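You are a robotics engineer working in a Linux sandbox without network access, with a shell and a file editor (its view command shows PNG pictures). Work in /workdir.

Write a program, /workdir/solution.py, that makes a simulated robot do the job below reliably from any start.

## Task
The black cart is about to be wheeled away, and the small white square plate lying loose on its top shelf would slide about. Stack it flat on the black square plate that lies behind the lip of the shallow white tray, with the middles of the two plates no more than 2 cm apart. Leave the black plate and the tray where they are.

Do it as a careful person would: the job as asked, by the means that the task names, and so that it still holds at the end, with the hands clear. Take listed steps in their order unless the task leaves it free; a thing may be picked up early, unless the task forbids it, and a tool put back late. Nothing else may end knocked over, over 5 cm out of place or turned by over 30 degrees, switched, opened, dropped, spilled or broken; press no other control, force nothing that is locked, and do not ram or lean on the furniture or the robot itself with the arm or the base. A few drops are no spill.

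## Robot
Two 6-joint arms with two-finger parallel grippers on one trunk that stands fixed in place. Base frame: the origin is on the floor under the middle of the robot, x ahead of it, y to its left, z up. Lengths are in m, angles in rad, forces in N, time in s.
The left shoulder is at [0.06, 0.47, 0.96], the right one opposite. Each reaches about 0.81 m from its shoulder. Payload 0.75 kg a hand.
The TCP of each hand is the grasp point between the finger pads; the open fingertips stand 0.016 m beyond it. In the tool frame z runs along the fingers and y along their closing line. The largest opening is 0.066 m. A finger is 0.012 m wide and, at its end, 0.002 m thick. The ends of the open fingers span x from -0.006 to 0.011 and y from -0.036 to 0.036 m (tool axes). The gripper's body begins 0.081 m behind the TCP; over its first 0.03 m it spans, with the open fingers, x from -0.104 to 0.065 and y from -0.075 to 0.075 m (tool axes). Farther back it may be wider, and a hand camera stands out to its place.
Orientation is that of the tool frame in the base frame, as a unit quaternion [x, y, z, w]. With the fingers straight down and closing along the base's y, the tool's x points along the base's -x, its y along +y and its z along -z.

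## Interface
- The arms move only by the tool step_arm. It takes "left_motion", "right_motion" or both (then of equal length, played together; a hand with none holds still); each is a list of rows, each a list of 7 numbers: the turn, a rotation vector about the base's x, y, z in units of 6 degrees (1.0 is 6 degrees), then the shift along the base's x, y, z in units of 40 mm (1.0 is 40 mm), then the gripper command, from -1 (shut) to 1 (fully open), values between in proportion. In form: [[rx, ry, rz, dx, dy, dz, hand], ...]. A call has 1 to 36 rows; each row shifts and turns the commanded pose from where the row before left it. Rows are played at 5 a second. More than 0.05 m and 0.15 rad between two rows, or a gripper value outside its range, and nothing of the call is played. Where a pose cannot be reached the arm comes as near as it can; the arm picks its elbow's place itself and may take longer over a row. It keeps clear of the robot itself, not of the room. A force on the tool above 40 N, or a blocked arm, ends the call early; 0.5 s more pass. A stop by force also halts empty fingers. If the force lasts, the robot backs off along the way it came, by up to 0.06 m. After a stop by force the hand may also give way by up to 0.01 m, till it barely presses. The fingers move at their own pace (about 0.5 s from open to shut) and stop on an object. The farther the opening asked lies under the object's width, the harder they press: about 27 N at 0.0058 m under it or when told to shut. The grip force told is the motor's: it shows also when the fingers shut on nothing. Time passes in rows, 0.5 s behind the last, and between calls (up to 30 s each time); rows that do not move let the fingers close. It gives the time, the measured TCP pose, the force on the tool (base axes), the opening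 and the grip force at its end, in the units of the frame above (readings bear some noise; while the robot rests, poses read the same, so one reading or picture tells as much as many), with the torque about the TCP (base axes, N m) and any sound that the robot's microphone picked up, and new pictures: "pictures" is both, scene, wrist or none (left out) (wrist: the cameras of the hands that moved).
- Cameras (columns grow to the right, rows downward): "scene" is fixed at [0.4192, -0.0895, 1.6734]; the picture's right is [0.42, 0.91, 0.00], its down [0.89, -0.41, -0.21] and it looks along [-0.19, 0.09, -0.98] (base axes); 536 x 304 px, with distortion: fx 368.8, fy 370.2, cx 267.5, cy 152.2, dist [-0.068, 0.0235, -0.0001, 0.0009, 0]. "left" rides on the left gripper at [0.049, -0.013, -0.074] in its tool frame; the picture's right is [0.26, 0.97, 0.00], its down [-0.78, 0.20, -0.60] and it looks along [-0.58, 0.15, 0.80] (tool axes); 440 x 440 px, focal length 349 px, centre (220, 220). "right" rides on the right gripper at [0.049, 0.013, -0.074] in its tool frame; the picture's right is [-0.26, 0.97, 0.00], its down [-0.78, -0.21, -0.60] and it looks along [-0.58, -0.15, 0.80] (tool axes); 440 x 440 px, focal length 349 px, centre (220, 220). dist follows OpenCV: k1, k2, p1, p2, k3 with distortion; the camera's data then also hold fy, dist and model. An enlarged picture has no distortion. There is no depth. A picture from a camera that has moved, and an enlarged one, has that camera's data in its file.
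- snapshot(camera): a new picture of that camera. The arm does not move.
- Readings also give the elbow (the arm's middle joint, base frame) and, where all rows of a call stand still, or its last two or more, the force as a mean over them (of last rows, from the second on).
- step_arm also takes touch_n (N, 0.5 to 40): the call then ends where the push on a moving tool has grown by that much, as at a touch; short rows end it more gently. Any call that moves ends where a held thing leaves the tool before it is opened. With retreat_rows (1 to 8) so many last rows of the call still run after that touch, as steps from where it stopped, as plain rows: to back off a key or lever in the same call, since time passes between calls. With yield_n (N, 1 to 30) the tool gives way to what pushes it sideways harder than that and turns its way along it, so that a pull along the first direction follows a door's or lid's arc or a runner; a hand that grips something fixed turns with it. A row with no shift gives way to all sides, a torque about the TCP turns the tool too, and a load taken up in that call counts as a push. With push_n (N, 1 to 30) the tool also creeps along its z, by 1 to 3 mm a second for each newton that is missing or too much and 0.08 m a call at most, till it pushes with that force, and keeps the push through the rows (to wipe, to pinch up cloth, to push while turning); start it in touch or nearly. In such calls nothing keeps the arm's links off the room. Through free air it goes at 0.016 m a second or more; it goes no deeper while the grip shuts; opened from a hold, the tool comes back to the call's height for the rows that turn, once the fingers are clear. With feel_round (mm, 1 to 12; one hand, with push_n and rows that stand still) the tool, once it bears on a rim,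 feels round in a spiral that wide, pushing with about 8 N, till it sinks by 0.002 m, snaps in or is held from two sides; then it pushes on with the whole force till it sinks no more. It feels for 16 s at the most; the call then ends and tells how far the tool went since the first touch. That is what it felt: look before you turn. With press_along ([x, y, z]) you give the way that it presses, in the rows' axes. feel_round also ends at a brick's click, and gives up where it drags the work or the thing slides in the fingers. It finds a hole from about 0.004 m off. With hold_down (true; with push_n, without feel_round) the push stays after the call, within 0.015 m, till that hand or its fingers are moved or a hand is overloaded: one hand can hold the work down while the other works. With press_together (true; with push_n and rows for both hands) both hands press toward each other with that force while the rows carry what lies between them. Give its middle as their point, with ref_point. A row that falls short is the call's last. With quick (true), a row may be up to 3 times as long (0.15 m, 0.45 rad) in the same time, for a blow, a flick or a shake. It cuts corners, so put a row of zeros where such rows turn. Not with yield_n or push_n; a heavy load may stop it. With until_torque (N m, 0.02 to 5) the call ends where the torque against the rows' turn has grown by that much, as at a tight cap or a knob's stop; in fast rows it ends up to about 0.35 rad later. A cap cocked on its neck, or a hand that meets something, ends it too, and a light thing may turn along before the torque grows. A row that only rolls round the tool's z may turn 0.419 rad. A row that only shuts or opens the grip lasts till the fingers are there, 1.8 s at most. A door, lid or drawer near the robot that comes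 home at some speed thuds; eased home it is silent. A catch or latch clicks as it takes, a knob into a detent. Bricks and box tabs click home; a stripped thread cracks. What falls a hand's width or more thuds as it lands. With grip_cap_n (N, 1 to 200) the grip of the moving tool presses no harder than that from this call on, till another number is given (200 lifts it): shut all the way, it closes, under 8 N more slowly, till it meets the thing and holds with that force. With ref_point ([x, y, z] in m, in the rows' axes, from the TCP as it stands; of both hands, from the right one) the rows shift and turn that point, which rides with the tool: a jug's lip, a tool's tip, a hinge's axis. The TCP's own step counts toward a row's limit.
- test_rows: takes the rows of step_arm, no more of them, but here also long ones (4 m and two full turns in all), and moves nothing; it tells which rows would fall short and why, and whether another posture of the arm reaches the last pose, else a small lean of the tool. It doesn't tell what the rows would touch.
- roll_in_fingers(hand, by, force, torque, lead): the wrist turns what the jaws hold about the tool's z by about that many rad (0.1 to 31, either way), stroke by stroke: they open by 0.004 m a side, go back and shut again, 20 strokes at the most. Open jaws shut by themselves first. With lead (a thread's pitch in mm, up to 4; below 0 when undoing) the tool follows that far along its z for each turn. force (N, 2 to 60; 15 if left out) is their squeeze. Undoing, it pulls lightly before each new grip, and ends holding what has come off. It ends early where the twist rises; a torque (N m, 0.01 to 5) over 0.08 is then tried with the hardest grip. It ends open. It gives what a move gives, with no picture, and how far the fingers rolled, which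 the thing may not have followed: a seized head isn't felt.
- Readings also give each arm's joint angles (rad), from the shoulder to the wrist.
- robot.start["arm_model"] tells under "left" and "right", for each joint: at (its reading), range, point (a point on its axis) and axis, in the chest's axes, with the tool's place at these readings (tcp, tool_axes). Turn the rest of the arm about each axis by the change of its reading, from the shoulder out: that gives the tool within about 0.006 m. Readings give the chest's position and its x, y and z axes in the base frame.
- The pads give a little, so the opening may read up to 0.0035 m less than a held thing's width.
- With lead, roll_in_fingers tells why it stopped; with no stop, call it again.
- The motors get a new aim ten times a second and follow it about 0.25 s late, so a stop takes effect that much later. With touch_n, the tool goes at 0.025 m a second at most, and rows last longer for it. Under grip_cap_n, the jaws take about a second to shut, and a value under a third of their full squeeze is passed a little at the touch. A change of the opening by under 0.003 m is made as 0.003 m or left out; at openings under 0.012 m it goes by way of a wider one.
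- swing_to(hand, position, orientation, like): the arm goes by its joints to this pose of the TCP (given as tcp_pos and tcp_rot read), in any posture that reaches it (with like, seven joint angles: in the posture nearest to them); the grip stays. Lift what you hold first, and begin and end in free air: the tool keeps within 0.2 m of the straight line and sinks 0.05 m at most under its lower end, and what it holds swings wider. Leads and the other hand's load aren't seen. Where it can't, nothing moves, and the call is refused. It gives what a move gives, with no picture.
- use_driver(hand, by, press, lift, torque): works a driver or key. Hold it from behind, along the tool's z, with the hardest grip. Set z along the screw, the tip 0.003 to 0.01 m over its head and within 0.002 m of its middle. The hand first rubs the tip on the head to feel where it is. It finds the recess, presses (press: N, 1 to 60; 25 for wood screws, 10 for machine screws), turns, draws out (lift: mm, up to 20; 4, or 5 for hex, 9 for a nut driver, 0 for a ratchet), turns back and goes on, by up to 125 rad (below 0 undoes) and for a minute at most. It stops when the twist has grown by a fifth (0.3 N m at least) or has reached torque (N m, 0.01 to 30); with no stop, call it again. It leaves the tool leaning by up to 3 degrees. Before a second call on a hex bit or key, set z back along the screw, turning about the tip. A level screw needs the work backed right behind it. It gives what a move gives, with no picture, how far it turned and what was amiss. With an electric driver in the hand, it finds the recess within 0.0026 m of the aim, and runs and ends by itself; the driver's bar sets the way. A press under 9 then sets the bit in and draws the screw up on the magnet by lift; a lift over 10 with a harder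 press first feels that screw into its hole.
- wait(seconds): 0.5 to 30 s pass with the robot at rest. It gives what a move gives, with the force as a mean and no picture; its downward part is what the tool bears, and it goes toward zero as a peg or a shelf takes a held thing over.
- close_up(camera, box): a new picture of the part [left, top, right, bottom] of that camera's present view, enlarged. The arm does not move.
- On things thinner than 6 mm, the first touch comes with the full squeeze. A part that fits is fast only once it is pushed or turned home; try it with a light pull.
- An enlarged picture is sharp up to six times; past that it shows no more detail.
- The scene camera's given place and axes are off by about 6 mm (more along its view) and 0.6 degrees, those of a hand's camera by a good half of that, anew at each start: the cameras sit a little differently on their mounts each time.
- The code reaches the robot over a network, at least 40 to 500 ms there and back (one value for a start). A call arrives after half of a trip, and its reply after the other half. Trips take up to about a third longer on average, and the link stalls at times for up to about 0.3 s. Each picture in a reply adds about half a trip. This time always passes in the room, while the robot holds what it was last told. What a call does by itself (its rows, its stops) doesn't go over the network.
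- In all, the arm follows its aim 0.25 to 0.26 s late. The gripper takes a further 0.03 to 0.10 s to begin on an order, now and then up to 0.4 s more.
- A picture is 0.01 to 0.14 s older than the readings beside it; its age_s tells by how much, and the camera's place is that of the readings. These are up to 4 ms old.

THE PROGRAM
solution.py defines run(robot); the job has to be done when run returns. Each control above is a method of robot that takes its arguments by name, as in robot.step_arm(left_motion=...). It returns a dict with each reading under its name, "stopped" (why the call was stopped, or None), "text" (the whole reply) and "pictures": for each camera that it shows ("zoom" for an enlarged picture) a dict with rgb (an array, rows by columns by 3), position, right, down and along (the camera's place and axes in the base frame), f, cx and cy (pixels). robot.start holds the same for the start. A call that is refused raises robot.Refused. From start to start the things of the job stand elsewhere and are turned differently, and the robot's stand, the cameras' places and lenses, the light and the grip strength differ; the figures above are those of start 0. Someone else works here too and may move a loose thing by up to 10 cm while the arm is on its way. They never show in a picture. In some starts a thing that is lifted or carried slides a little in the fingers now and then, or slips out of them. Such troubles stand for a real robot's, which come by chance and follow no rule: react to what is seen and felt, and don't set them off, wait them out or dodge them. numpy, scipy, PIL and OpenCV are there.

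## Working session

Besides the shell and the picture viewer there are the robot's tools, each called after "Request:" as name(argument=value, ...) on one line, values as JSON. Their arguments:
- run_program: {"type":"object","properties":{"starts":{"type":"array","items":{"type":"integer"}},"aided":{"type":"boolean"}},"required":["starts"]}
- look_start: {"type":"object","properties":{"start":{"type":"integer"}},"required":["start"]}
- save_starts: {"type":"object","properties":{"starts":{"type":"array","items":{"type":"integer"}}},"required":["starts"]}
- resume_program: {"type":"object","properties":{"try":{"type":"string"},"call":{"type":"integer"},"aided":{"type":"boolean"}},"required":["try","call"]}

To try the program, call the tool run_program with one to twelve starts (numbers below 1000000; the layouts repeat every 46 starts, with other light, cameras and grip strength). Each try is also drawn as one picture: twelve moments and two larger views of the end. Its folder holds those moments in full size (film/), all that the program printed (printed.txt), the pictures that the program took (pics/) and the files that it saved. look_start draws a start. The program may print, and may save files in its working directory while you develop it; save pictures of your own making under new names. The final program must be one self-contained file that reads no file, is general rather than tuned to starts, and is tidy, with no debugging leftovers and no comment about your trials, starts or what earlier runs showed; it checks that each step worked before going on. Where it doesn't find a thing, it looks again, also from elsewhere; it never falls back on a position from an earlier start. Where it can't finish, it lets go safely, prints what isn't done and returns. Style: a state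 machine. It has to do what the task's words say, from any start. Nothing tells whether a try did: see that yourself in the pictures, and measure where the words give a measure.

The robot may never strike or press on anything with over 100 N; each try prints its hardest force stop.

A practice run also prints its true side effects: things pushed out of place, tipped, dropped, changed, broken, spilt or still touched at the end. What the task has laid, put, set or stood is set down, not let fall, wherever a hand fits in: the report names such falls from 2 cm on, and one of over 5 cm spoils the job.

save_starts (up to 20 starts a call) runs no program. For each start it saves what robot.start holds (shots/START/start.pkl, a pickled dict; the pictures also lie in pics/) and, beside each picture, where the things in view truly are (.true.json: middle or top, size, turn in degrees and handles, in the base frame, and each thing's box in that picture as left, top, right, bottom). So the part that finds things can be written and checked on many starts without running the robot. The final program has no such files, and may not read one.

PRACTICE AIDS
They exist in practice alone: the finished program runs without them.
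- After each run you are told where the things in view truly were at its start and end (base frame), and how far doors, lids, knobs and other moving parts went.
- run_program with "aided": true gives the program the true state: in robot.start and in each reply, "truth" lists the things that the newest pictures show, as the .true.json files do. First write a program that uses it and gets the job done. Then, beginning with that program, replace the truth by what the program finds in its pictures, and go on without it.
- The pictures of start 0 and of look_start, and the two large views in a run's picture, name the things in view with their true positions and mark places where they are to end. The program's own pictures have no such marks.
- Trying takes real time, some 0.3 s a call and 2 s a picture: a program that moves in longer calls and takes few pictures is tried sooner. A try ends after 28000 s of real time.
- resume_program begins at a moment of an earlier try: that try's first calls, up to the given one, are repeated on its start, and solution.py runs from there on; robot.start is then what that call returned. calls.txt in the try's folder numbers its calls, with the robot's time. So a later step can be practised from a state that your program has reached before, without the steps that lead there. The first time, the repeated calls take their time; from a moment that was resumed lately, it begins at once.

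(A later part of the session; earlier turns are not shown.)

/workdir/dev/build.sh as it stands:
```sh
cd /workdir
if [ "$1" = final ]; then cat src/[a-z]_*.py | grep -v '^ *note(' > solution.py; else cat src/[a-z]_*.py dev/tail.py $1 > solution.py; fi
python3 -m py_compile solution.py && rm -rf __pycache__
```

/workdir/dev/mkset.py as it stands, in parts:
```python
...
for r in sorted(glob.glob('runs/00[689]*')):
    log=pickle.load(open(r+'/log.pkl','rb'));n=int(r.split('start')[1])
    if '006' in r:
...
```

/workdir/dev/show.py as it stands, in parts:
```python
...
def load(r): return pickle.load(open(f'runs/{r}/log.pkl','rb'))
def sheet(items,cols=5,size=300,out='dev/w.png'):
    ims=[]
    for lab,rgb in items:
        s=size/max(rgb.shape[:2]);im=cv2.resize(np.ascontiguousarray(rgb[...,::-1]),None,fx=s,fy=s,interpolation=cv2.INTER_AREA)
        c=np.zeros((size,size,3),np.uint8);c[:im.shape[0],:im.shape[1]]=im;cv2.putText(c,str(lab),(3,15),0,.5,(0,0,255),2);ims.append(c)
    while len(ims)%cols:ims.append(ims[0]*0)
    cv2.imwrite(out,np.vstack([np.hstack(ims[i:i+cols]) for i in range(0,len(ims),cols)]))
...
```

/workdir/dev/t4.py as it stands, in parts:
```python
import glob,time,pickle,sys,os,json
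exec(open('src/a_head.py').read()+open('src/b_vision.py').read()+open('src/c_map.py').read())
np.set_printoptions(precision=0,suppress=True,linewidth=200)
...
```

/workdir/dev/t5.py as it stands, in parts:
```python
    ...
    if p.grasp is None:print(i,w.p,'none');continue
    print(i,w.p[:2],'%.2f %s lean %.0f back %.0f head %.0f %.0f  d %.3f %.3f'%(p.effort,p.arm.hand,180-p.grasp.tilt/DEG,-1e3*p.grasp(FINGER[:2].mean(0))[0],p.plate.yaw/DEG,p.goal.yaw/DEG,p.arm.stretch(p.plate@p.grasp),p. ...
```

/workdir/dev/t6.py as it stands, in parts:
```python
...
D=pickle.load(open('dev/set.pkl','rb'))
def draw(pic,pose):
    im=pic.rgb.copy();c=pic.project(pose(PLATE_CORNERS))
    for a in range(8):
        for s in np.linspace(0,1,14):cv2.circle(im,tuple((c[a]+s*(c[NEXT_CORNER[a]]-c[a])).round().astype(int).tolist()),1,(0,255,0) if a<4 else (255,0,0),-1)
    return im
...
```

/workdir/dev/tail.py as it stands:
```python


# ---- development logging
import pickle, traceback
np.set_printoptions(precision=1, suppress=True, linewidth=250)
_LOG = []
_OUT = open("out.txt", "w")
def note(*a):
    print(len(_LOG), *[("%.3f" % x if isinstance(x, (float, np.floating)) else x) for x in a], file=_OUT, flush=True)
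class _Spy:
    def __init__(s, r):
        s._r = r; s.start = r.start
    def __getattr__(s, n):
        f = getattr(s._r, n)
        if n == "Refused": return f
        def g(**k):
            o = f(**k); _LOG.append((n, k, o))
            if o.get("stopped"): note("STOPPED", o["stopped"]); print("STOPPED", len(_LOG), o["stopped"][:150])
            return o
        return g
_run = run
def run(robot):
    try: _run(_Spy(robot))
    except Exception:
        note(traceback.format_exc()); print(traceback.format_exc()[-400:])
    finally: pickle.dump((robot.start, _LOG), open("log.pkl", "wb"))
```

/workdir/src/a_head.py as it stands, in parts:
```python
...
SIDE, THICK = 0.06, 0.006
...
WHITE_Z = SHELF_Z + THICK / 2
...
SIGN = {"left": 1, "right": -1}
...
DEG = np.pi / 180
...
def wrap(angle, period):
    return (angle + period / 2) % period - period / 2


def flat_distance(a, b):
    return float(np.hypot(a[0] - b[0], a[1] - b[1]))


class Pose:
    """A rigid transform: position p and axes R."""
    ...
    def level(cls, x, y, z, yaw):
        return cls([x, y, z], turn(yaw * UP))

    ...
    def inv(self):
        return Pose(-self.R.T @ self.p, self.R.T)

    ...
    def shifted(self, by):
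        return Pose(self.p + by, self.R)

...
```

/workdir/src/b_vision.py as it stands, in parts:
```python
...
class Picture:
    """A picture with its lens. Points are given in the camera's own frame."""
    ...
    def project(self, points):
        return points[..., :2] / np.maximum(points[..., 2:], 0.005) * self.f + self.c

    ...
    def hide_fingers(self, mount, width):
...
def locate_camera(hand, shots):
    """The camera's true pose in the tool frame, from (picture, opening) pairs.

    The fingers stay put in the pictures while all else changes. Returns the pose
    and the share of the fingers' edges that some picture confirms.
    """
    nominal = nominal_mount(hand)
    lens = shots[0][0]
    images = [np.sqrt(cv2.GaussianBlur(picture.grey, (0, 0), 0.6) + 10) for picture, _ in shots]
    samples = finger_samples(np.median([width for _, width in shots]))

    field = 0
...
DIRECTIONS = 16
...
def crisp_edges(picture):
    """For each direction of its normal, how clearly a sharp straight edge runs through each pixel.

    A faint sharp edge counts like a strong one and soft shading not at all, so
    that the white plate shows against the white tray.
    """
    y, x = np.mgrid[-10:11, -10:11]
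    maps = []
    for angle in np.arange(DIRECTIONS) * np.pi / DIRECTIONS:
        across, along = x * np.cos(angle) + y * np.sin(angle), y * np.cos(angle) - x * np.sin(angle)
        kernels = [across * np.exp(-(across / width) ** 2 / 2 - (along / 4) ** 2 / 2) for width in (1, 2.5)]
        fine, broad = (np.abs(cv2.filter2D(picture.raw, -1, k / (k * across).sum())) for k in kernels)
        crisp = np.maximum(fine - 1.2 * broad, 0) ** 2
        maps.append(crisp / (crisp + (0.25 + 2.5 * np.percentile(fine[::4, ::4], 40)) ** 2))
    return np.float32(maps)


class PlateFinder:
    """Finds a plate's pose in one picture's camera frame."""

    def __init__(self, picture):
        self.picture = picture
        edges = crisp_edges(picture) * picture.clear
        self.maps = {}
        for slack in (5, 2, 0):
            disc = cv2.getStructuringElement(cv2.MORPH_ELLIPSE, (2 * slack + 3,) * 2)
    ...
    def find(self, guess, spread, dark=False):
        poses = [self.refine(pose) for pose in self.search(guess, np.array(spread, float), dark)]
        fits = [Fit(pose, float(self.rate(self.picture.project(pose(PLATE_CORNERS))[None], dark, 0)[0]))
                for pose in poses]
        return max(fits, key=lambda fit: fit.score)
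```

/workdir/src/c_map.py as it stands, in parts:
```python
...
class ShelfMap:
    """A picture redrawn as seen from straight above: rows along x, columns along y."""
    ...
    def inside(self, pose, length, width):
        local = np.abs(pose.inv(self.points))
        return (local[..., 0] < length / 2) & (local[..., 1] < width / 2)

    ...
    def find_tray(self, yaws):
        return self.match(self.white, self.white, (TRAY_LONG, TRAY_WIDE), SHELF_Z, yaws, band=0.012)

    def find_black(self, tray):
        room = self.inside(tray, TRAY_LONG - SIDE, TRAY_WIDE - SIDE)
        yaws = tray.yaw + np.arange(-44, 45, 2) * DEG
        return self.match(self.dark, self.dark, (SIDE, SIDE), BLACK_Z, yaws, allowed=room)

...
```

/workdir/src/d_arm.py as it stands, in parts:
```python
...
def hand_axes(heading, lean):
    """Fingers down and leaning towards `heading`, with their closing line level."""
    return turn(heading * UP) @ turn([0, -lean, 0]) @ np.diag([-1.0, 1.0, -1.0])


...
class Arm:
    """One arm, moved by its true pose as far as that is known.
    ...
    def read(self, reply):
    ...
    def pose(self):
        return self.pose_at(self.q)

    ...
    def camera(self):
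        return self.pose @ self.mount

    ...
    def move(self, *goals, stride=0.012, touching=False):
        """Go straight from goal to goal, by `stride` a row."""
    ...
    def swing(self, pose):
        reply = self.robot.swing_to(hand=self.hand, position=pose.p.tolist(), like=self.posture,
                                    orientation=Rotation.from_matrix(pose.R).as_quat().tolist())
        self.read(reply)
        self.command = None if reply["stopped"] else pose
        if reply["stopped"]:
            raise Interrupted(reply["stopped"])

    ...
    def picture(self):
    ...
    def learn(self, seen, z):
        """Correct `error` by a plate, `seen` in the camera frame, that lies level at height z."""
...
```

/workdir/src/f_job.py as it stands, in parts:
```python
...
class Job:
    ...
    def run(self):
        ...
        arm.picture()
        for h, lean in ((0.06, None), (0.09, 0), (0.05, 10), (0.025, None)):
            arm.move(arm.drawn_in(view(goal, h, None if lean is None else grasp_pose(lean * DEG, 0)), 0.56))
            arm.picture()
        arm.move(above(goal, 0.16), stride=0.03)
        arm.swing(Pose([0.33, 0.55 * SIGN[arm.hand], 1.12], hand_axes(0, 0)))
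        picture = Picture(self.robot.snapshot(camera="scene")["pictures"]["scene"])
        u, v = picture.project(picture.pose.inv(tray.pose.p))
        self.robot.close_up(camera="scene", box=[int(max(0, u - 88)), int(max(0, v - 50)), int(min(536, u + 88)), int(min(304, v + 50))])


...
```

View /workdir/dev/w.png

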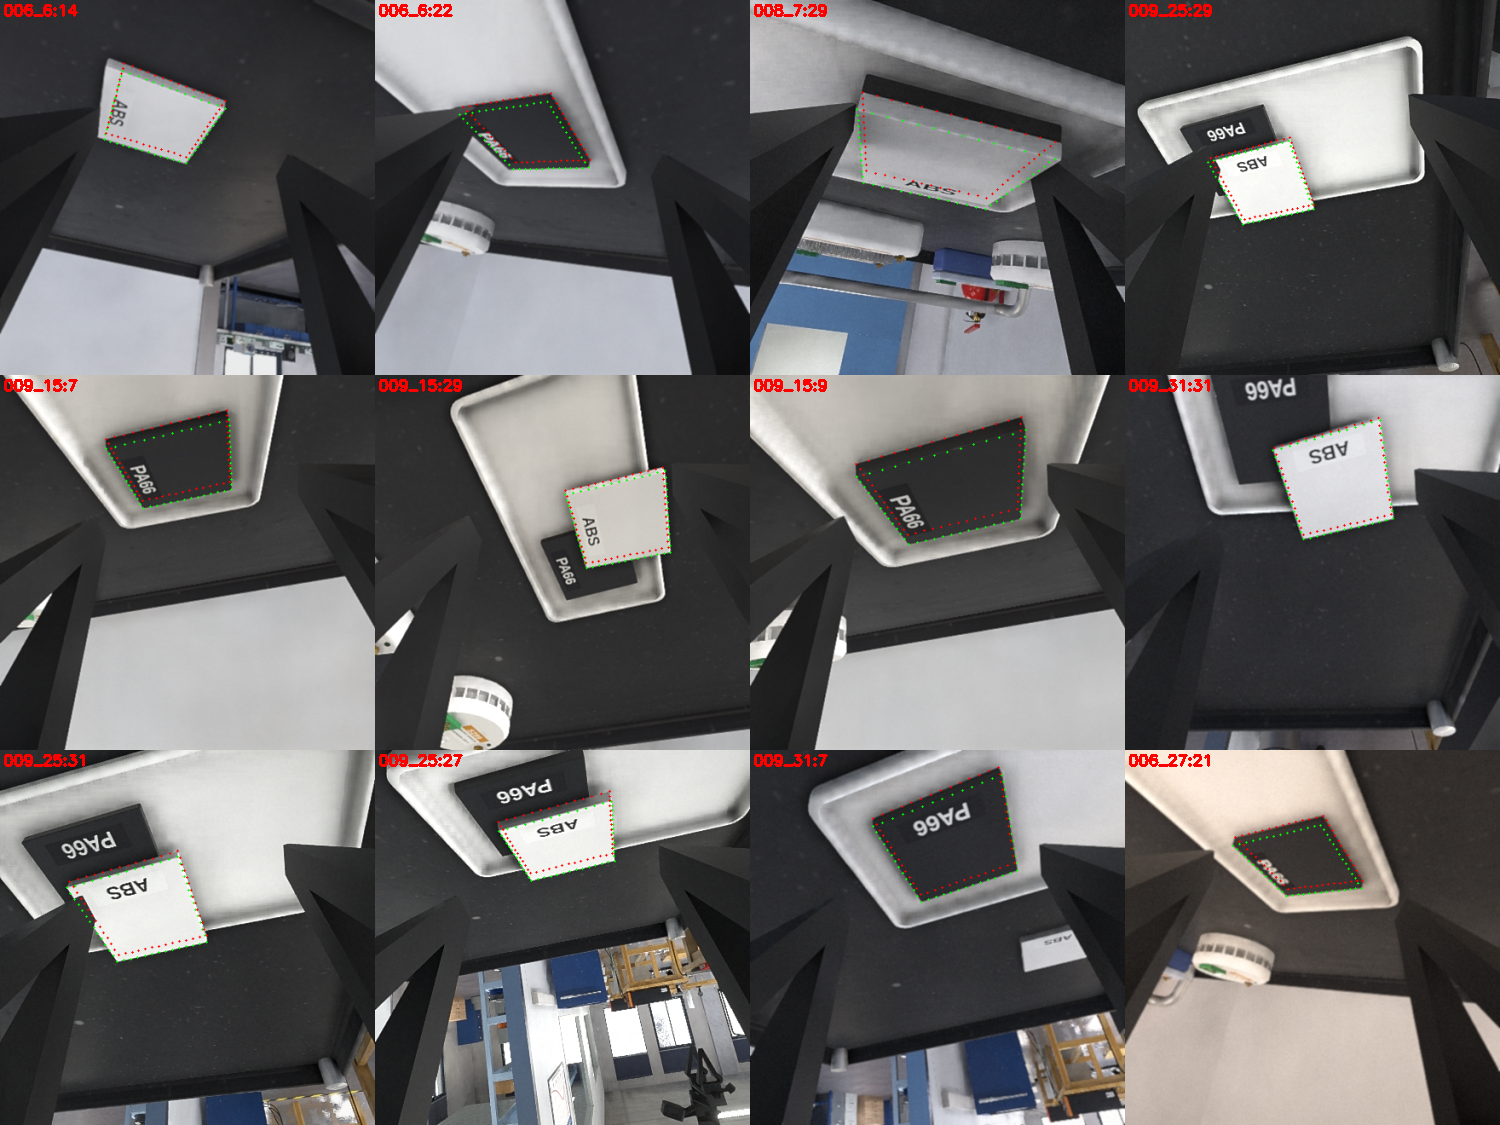

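```bash
cd /workdir && cat > dev/t7.py <<'E'
exec(open('dev/t6.py').read().split('def one')[0])
items=[]
for r in sorted(glob.glob('runs/00[89]*')):
    st,log=pickle.load(open(r+'/log.pkl','rb'))
    if log[-1][0]!='close_up':continue
    o=log[-1][2];pic=Picture(o['pictures']['zoom']);w,b,t=o['truth'][:3];t0=time.time()
    m=ShelfMap(pic,pic.pose,t['centre'],(.14,.14),.0015);tr=m.find_tray(np.arange(-4,5)*DEG);T=tr.pose
    share=(m.dark*m.inside(T,.168,.088)).sum()*m.step**2/SIDE**2
    F=PlateFinder(pic);fits=[F.find(pic.pose.inv@T@Pose([x,y,.012]),[36,45,4,12,12,45]) for x in(-.07,0,.07) for y in(-.044,.044)]
    f=max(fits,key=lambda f:f.score);W=pic.pose@f.pose
    print(r,'%.2f share %.2f black %.2f'%(tr.score,share,m.find_black(T).score),np.array([f.score for f in fits]),1e3*(W.p-T.p-np.array(w['centre'])+t['centre']),'%.0f %.0f'%(W.tilt/DEG,w['tilt']),'%.1f'%(wrap(W.yaw/DEG-w['yaw'],90)),'%.1fs'%(time.time()-t0))
    items.append((r[14:],draw(pic,f.pose)[:,110:420]))
sheet(items,cols=5,size=300)
def neg(j):
    v=D[j];T=Pose(*v['tool']);mt=Pose(*v['mount']);cam=T@mt;w,b=v['truth'][0],v['truth'][1]
    if w['centre'][2]>.854:return None
    pic=Picture(v['data']);pic.hide_fingers(mt,v['width']);F=PlateFinder(pic);sp=[30,30,15,6,6,12]
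    if flat_distance(w['centre'],T.p)<flat_distance(b['centre'],T.p):
        P=Pose.level(*w['centre'],0);return 0,F.find(cam.inv@P,sp,True).score,F.find(cam.inv@P.shifted([.07,.05,0]),sp).score
    P=Pose.level(*b['centre'],0);return 1,F.find(cam.inv@P,sp).score,F.find(cam.inv@P.shifted([-.07,0,0]),sp).score
R=np.array([x for x in Pool(2).map(neg,range(0,len(D),3)) if x])
for k in(0,1):print(k,np.percentile(R[R[:,0]==k][:,1:],[50,90,100],axis=0).T)
E
OMP_NUM_THREADS=1 OPENBLAS_NUM_THREADS=1 python3 dev/t7.py
```

```text
runs/008_start1 0.82 share 0.20 black 0.14 [0.59 0.54 0.96 0.96 0.97 0.97] [-0.29 -0.75  4.63] 1 0 -0.3 1.2s
runs/008_start7 0.83 share 0.14 black 0.06 [0.57 0.58 0.96 0.96 0.96 0.96] [-2.17 -0.7  10.16] 1 0 0.1 1.2s
runs/009_start0 0.75 share 1.28 black 0.67 [0.54 0.53 0.51 0.95 0.45 0.41] [0.3  1.34 7.34] 20 15 0.6 1.2s
runs/009_start10 0.75 share 1.19 black 0.81 [0.54 0.54 0.48 0.97 0.42 0.39] [-0.83 -0.5  -2.25] 19 14 0.4 1.2s
runs/009_start12 0.76 share 1.10 black 0.81 [0.56 0.62 0.53 0.98 0.59 0.32] [ 0.62 -0.21  5.12] 16 16 -0.4 1.2s
runs/009_start15 0.74 share 1.04 black 0.48 [0.63 0.77 0.66 0.99 0.56 0.55] [-1.87  0.43 10.44] 2 2 0.3 1.2s
runs/009_start2 0.77 share 1.19 black 0.78 [0.56 0.63 0.51 1.   0.42 0.48] [-1.6  -2.03 -0.14] 14 17 -0.4 1.2s
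runs/009_start20 0.81 share 0.87 black 0.71 [0.69 0.73 0.61 0.95 0.5  0.55] [ 3.29 -4.16 -4.27] 4 3 0.1 1.2s
runs/009_start22 0.76 share 1.16 black 0.73 [0.54 0.54 0.49 0.95 0.51 0.48] [ 0.5   1.43 11.73] 18 14 -0.7 1.2s
runs/009_start25 0.86 share 0.62 black 0.42 [0.53 0.56 0.64 0.99 0.51 0.99] [-1.07 -1.75  1.6 ] 5 2 -0.1 1.2s
runs/009_start26 0.76 share 1.16 black 0.84 [0.56 0.56 0.56 0.99 0.47 0.31] [-0.52 -5.28 -3.51] 8 16 -0.9 1.2s
runs/009_start3 0.81 share 1.12 black 0.81 [0.55 0.98 0.49 0.99 0.49 0.23] [ 1.97 -0.9   1.61] 13 13 0.5 1.3s
runs/009_start31 0.75 share 0.91 black 0.62 [0.46 0.72 0.52 0.95 0.64 0.58] [-3.12 -0.45 11.07] 1 3 0.1 1.3s
runs/009_start9 0.75 share 0.99 black 0.58 [0.58 0.71 0.64 0.98 0.48 0.3 ] [-2.24 -1.45 -0.16] 4 3 -0.5 1.3s
0 [[0.37 0.48 0.84]
 [0.45 0.83 0.88]]
1 [[0.44 0.55 0.67]
 [0.57 0.61 0.62]]
```

View /workdir/dev/w.png

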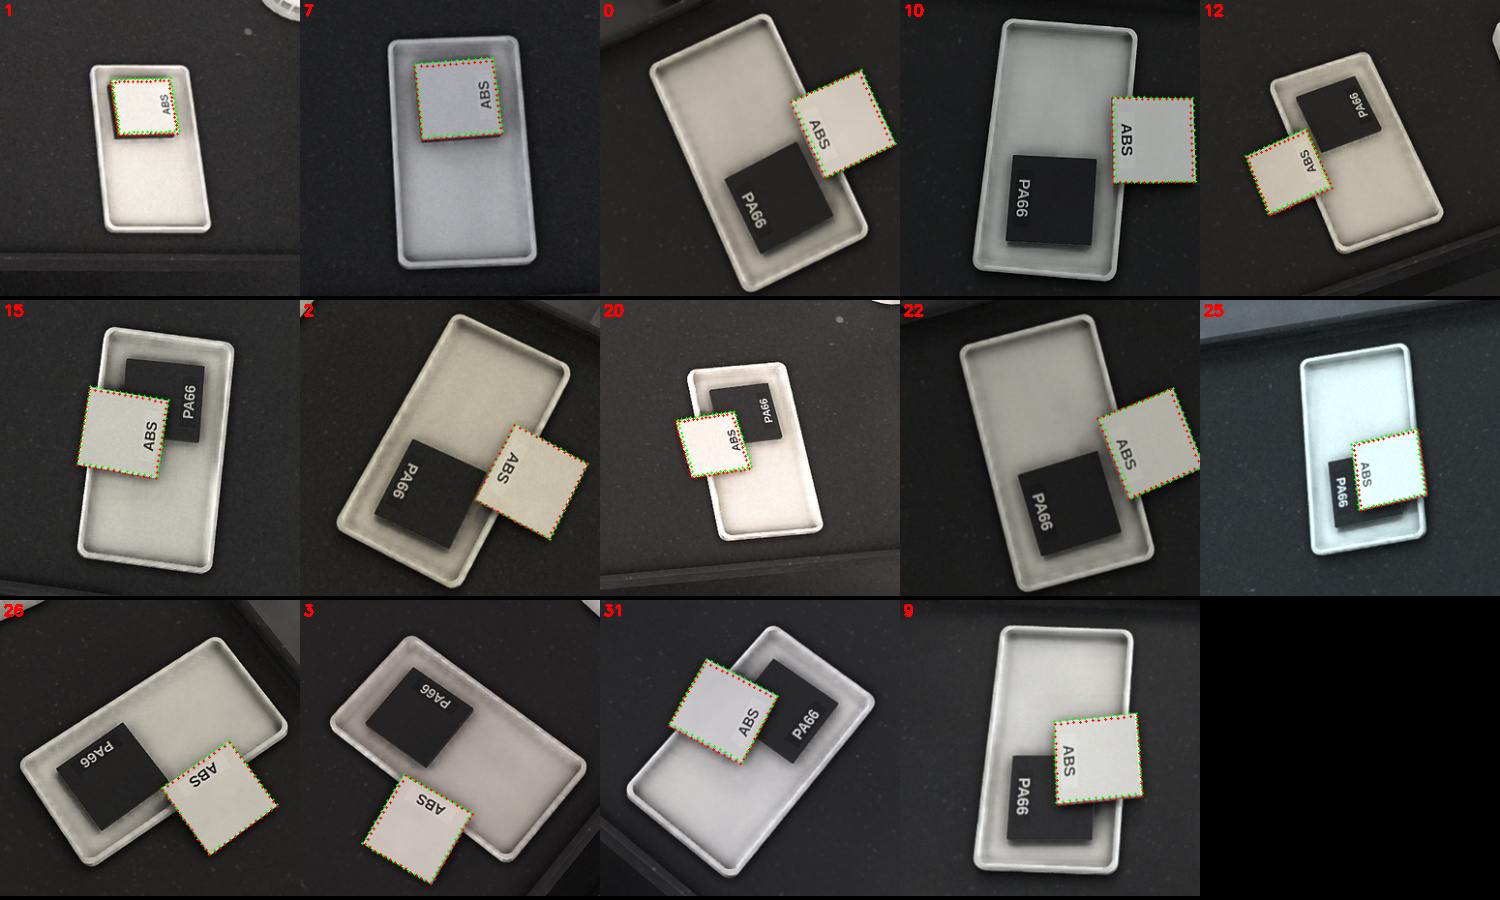

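```bash
cd /workdir && python3 - <<'E'
s=open('src/b_vision.py').read()
a=s.index("    maps = []\n    for angle");b=s.index("class PlateFinder")
s=s[:a]+'''    slopes = []
    for width, angle in itertools.product((1, 2.5), np.arange(DIRECTIONS) * np.pi / DIRECTIONS):
        across, along = x * np.cos(angle) + y * np.sin(angle), y * np.cos(angle) - x * np.sin(angle)
        kernel = across * np.exp(-(across / width) ** 2 / 2 - (along / 4) ** 2 / 2)
        slopes.append(np.abs(cv2.filter2D(picture.raw, -1, kernel / (kernel * across).sum())))
    fine, broad = np.split(np.array(slopes), 2)
    grain = 0.25 + 2.5 * float(np.percentile(fine[:, ::8, ::8], 40))
    crisp = np.maximum(fine - 1.2 * broad, 0) ** 2 * (fine > 0.75 * fine.max(axis=0))
    return crisp / (crisp + grain ** 2)


'''+s[b:]
open('src/b_vision.py','w').write(s)
E
export OMP_NUM_THREADS=1 OPENBLAS_NUM_THREADS=1; python3 dev/t7.py | cut -c1-120; python3 dev/t6.py 1 | head -9
cat > dev/t8.py <<'E'
exec(open('dev/t6.py').read().split('def one')[0])
items=[]
for run,i in(('009_start25',29),('009_start25',31),('009_start25',13),('009_start0',17)):
    v=[v for v in D if v['run']==run and v['i']==i][0];cam=Pose(*v['tool'])@Pose(*v['mount']);pic=Picture(v['data'])
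    w=np.array(v['truth'][1]['centre'])-[.058,-.15,.007]
    im=cv2.resize(np.clip((pic.rgb.astype(float)-10)*4,0,255).astype(np.uint8),None,fx=2,fy=2)
    for z,c in((0,(255,0,0)),(.015,(0,255,0)),(.03,(0,0,255))):
        for t in np.arange(-.3,.3,.012):
            for p in([-.088,t,z],[t,.17,z]):
                q=cam.inv(w+p)
                if q[2]>.02:cv2.circle(im,tuple((2*pic.project(q)).round().astype(int).tolist()),2,c,-1)
    items.append((i,im));print(cam.p-w)
sheet(items,cols=2,size=640)
E
python3 dev/t8.py
```

```text
runs/008_start1 0.82 share 0.20 black 0.14 [0.56 0.53 0.96 0.96 0.96 0.96] [-1.56  0.05  7.2 ] 0 0 -0.3 1.2s
runs/008_start7 0.83 share 0.14 black 0.06 [0.56 0.55 0.96 0.96 0.96 0.96] [-2.1  -0.71 10.01] 1 0 0.1 1.1s
runs/009_start0 0.75 share 1.28 black 0.67 [0.51 0.51 0.47 0.95 0.41 0.3 ] [0.29 1.35 7.76] 20 15 0.6 1.2s
runs/009_start10 0.75 share 1.19 black 0.81 [0.52 0.52 0.48 0.97 0.48 0.35] [-0.79 -0.49 -1.96] 19 14 0.4 1.2s
runs/009_start12 0.76 share 1.10 black 0.81 [0.53 0.56 0.5  0.98 0.43 0.3 ] [ 0.89 -0.32  4.49] 16 16 -0.4 1.2s
runs/009_start15 0.74 share 1.04 black 0.48 [0.46 0.74 0.55 0.98 0.44 0.48] [-1.8   0.42 10.22] 2 2 0.2 1.2s
runs/009_start2 0.77 share 1.19 black 0.78 [0.51 0.6  0.49 0.99 0.36 0.48] [-1.6  -1.7  -0.14] 9 17 -0.7 1.2s
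runs/009_start20 0.81 share 0.87 black 0.71 [0.71 0.71 0.57 0.95 0.42 0.45] [ 2.75 -3.58 -2.67] 4 3 0.1 1.2s
runs/009_start22 0.76 share 1.16 black 0.73 [0.5  0.49 0.48 0.95 0.47 0.46] [ 0.51  1.43 11.66] 18 14 -0.7 1.1s
runs/009_start25 0.86 share 0.62 black 0.42 [0.51 0.52 0.63 0.99 0.6  0.99] [-1.82 -3.05 -3.1 ] 3 2 -0.2 1.2s
runs/009_start26 0.76 share 1.16 black 0.84 [0.52 0.5  0.55 0.99 0.38 0.31] [-0.51 -5.28 -3.52] 8 16 -0.9 1.2s
runs/009_start3 0.81 share 1.12 black 0.81 [0.51 0.98 0.46 0.98 0.35 0.3 ] [ 1.82 -0.78  2.12] 12 13 0.5 1.2s
runs/009_start31 0.75 share 0.91 black 0.62 [0.57 0.7  0.45 0.95 0.51 0.4 ] [-3.06 -0.42 10.94] 1 3 0.1 1.2s
runs/009_start9 0.75 share 0.99 black 0.58 [0.55 0.69 0.57 0.99 0.43 0.26] [-2.5  -1.58 -1.25] 4 3 -0.6 1.1s
0 [[0.35 0.46 0.82]
 [0.45 0.68 0.98]]
1 [[0.44 0.54 0.64]
 [0.56 0.6  0.61]]
white 160 p50 [0.25 0.23 0.34 0.15 0.04] p90 [0.66 0.78 1.35 0.4  0.15] max [0.97 1.42 2.51 0.59 0.28] score [0.88 0.92 0.99] t 0.37
black 119 p50 [0.4  0.5  0.62 0.28 0.08] p90 [1.08 1.36 1.57 0.57 0.22] max [10.07  4.4   7.12  3.73  1.96] score [0.84 0.88 0.95] t 0.37
held 46 p50 [0.36 0.35 0.27 0.26 0.12] p90 [1.02 0.89 0.63 0.53 0.43] max [1.68 2.03 2.51 1.13 1.39] score [0.72 0.82 0.87] t 0.37
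fallen 65 p50 [0.55 0.55 0.62 0.43 0.34] p90 [1.64 2.14 1.8  0.85 0.51] max [2.94 4.68 2.24 2.78 1.15] score [0.85 0.9  0.99] t 0.37
006_6:22 black [10.07 -4.4  -7.12  3.73  1.96] 0.84 0.88
008_7:29 fallen [ 0.76 -3.33 -0.1   2.78  0.83] 0.87 0.88
009_25:29 fallen [-2.94  4.68 -2.24  1.06  1.15] 0.89 0.81
009_15:7 black [-0.23 -0.03 -4.05  0.69  0.18] 0.95 1.00
009_15:29 fallen [ 0.88 -3.87 -1.86 -0.63 -0.42] 0.99 0.88
[-0.02 -0.24  0.19]
[ 0.   -0.23  0.14]
[-0.01 -0.13  0.07]
[-0.01 -0.07  0.08]
```

View /workdir/dev/w.png

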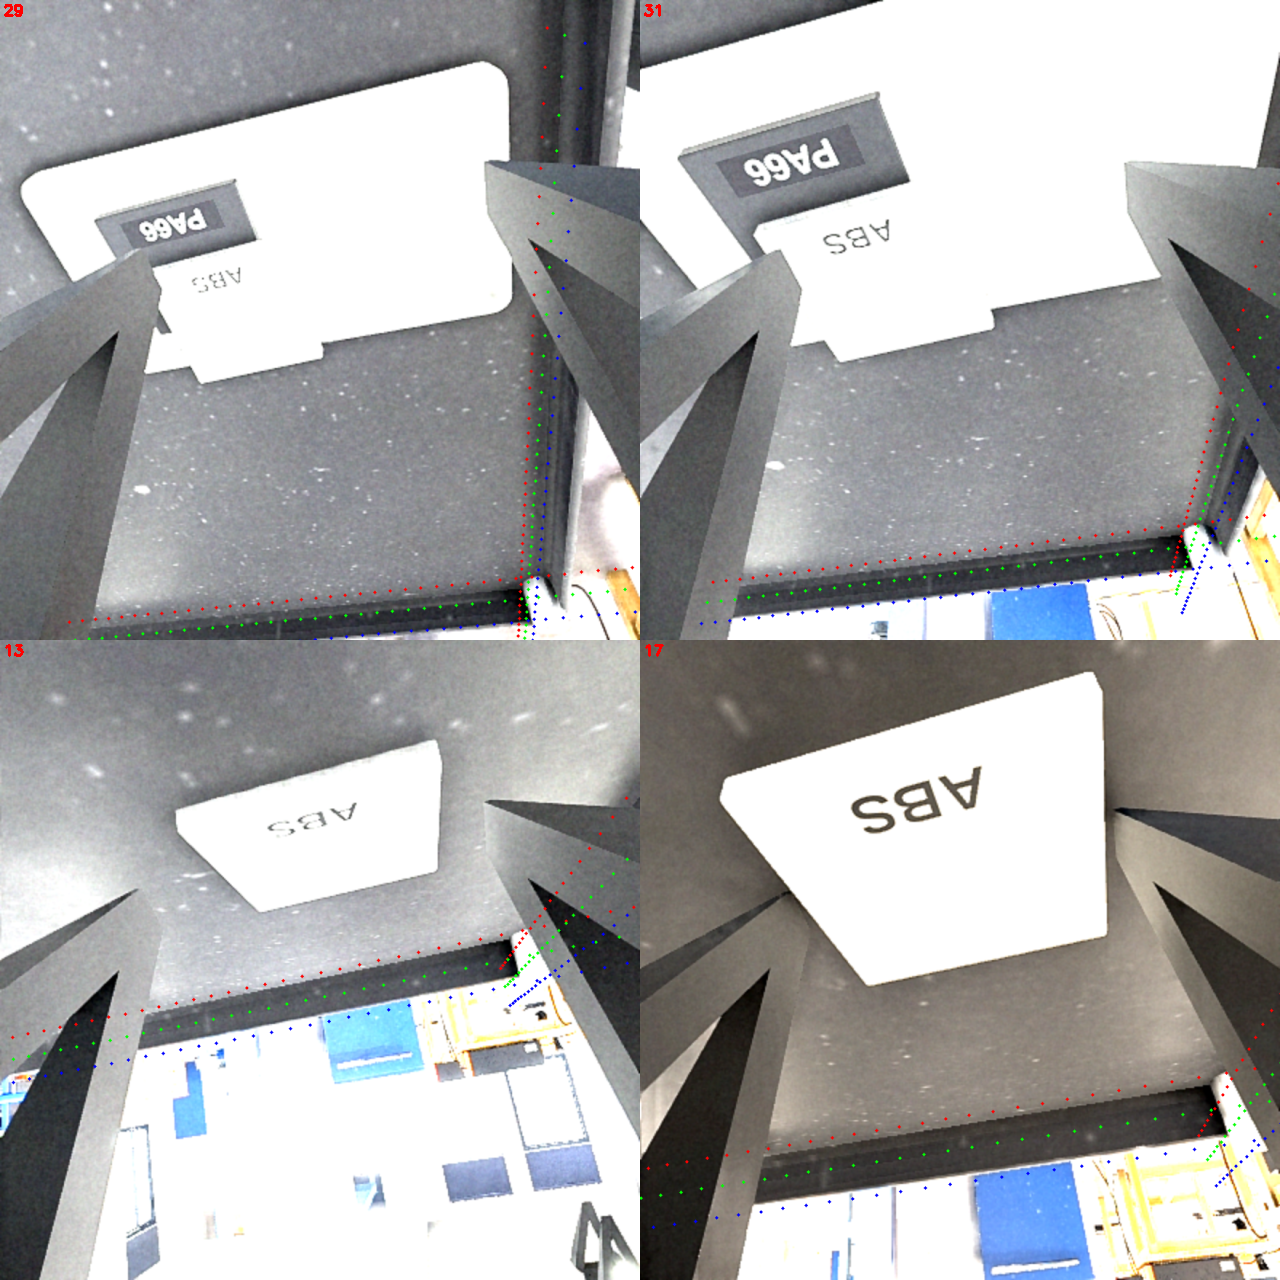

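```bash
cd /workdir && cat > dev/x_rim.py <<'E'
def _run(robot):
    L,R=[Arm(robot,h) for h in SIGN]
    for arm in (L,R): arm.swing(Pose([0.33, 0.55 * SIGN[arm.hand], 1.12], hand_axes(0, 0)))
    L.picture();w=Pose.level(.4,.234,WHITE_Z,-np.pi/2)
    L.move(Pose([.4,.27,1.0],hand_axes(-90*DEG,20*DEG)),Pose([.4,.27,.92],hand_axes(-90*DEG,20*DEG)),stride=.03)
    f=PlateFinder(L.picture()).find(L.camera.inv@w,[30,30,15,6,6,12]);w=L.learn(f.pose,WHITE_Z)
    out=[]
    for p,h,l in (([.39,.27,.93],-135,35),([.33,.28,.95],-100,30),([.42,.25,.92],-165,35)):
        L.move(Pose(p,hand_axes(h*DEG,l*DEG)),stride=.03);pic=L.picture();c=(w@Pose.level(0,0,-.003,np.pi/2)).inv@L.camera
        out.append((_LOG[-1][2]['pictures']['left'],c.p,c.R))
    pickle.dump(out,open('rim.pkl','wb'))
    print(robot.test_rows(left_motion=[[0,0,0,-6,0,-1,1],[0,0,0,20,0,0,1]]))
E
sh dev/build.sh dev/x_rim.py
```

```text
(no output)
```

Request:
run_program(starts=[22], aided=true)

```text
start 22: the program ran to its end; ended at 22 s after 12 calls; force stops 0; side effects: none; picture: runs/010_start22/film.png
truly, at the start (base frame, m): plastic specimen middle [0.4, 0.234, 0.853], turned 0.0 degrees; plastic specimen middle [0.458, 0.084, 0.857], turned 2.0 degrees; specimen tray middle [0.42, 0.084, 0.856], turned 0.0 degrees; led driver middle [0.415, -0.1, 0.869], turned -8.0 degrees; power supply middle [0.41, -0.256, 0.871], turned -2.0 degrees; smoke sensor middle [0.617, -0.102, 0.872], turned 3.0 degrees; relay box middle [0.603, -0.266, 0.875], turned 0.0 degrees
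truly, at the end (base frame, m): plastic specimen middle [0.4, 0.234, 0.853], turned 0.0 degrees; plastic specimen middle [0.458, 0.084, 0.857], turned 2.0 degrees; specimen tray middle [0.42, 0.084, 0.856], turned 0.0 degrees; led driver middle [0.415, -0.1, 0.869], turned -8.0 degrees; power supply middle [0.41, -0.256, 0.871], turned -2.0 degrees; smoke sensor middle [0.617, -0.102, 0.872], turned 3.0 degrees
{'stopped': None, 'text': 'left hand would fall short: row 2 (row 2: joint 2, 5 at its end (1 is at the shoulder); short by 0.463 m and 0.0 rad; no clear posture reaches the last pose from here)', 'left hand would fall short': 'row 2 (row 2: joint 2, 5 at its end (1 is at the shoulder); short by 0.463 m and 0.0 rad; no clear posture reaches the last pose from here)', 'truth': [{'name': 'plastic specimen', 'centre': [0.4, 0.234, 0.853], 'size': [0.06, 0.06, 0.006], 'yaw': 0.0, 'tilt': 0, 'foot_top_z': [0.85, 0.856]}, {'name': 'plastic specimen', 'centre': [0.458, 0.084, 0.857], 'size': [0.06, 0.06, 0.006], 'yaw': 2.0, 'tilt': 0, 'foot_top_z': [0.854, 0.86]}, {'name': 'specimen tray', 'centre': [0.42, 0.084, 0.856], 'size': [0.18, 0.1, 0.012], 'yaw': 0.0, 'tilt': 0, 'foot_top_z': [0.85, 0.862]}, {'name': 'led driver', 'centre': [0.415, -0.1, 0.869], 'size': [0.14, 0.05, 0.039], 'yaw': -8.0, 'tilt': 0, 'foot_top_z': [0.85, 0.889]}, {'name': 'power supply', 'centre': [0.41, -0.256, 0.871], 'size': [0.13, 0.085, 0.043], 'yaw': -2.0, 'tilt': 0, 'foot_top_z': [0.85, 0.893]}, {'name': 'smoke sensor', 'centre': [0.617, -0.102, 0.872], 'size': [0.1, 0.1, 0.045], 'yaw': 3.0, 'tilt': 0, 'foot_top_z': [0.85, 0.895]}], 'pictures': {}}
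```

```bash
cd /workdir && cat > dev/t8.py <<'E'
exec(open('dev/t6.py').read().split('def one')[0])
items=[]
for d,p,R in pickle.load(open('runs/010_start22/rim.pkl','rb')):
    cam=Pose(p,R);pic=Picture(d)
    im=cv2.resize(np.clip((pic.rgb.astype(float)-10)*2.5,0,255).astype(np.uint8),None,fx=2,fy=2)
    for z,c in((0,(255,0,0)),(.025,(0,255,0)),(.05,(0,0,255))):
        for t in np.arange(-.6,.18,.02):
            q=cam.inv(np.array([-.093,t,z]))
            if q[2]>.02:cv2.circle(im,tuple((2*pic.project(q)).round().astype(int).tolist()),3,c,-1)
    items.append(('',im));print(cam.p)
sheet(items,cols=3,size=500)
E
python3 dev/t8.py
```

```text
[0.04 0.11 0.11]
[-0.07  0.13  0.14]
[0.1  0.06 0.1 ]
```

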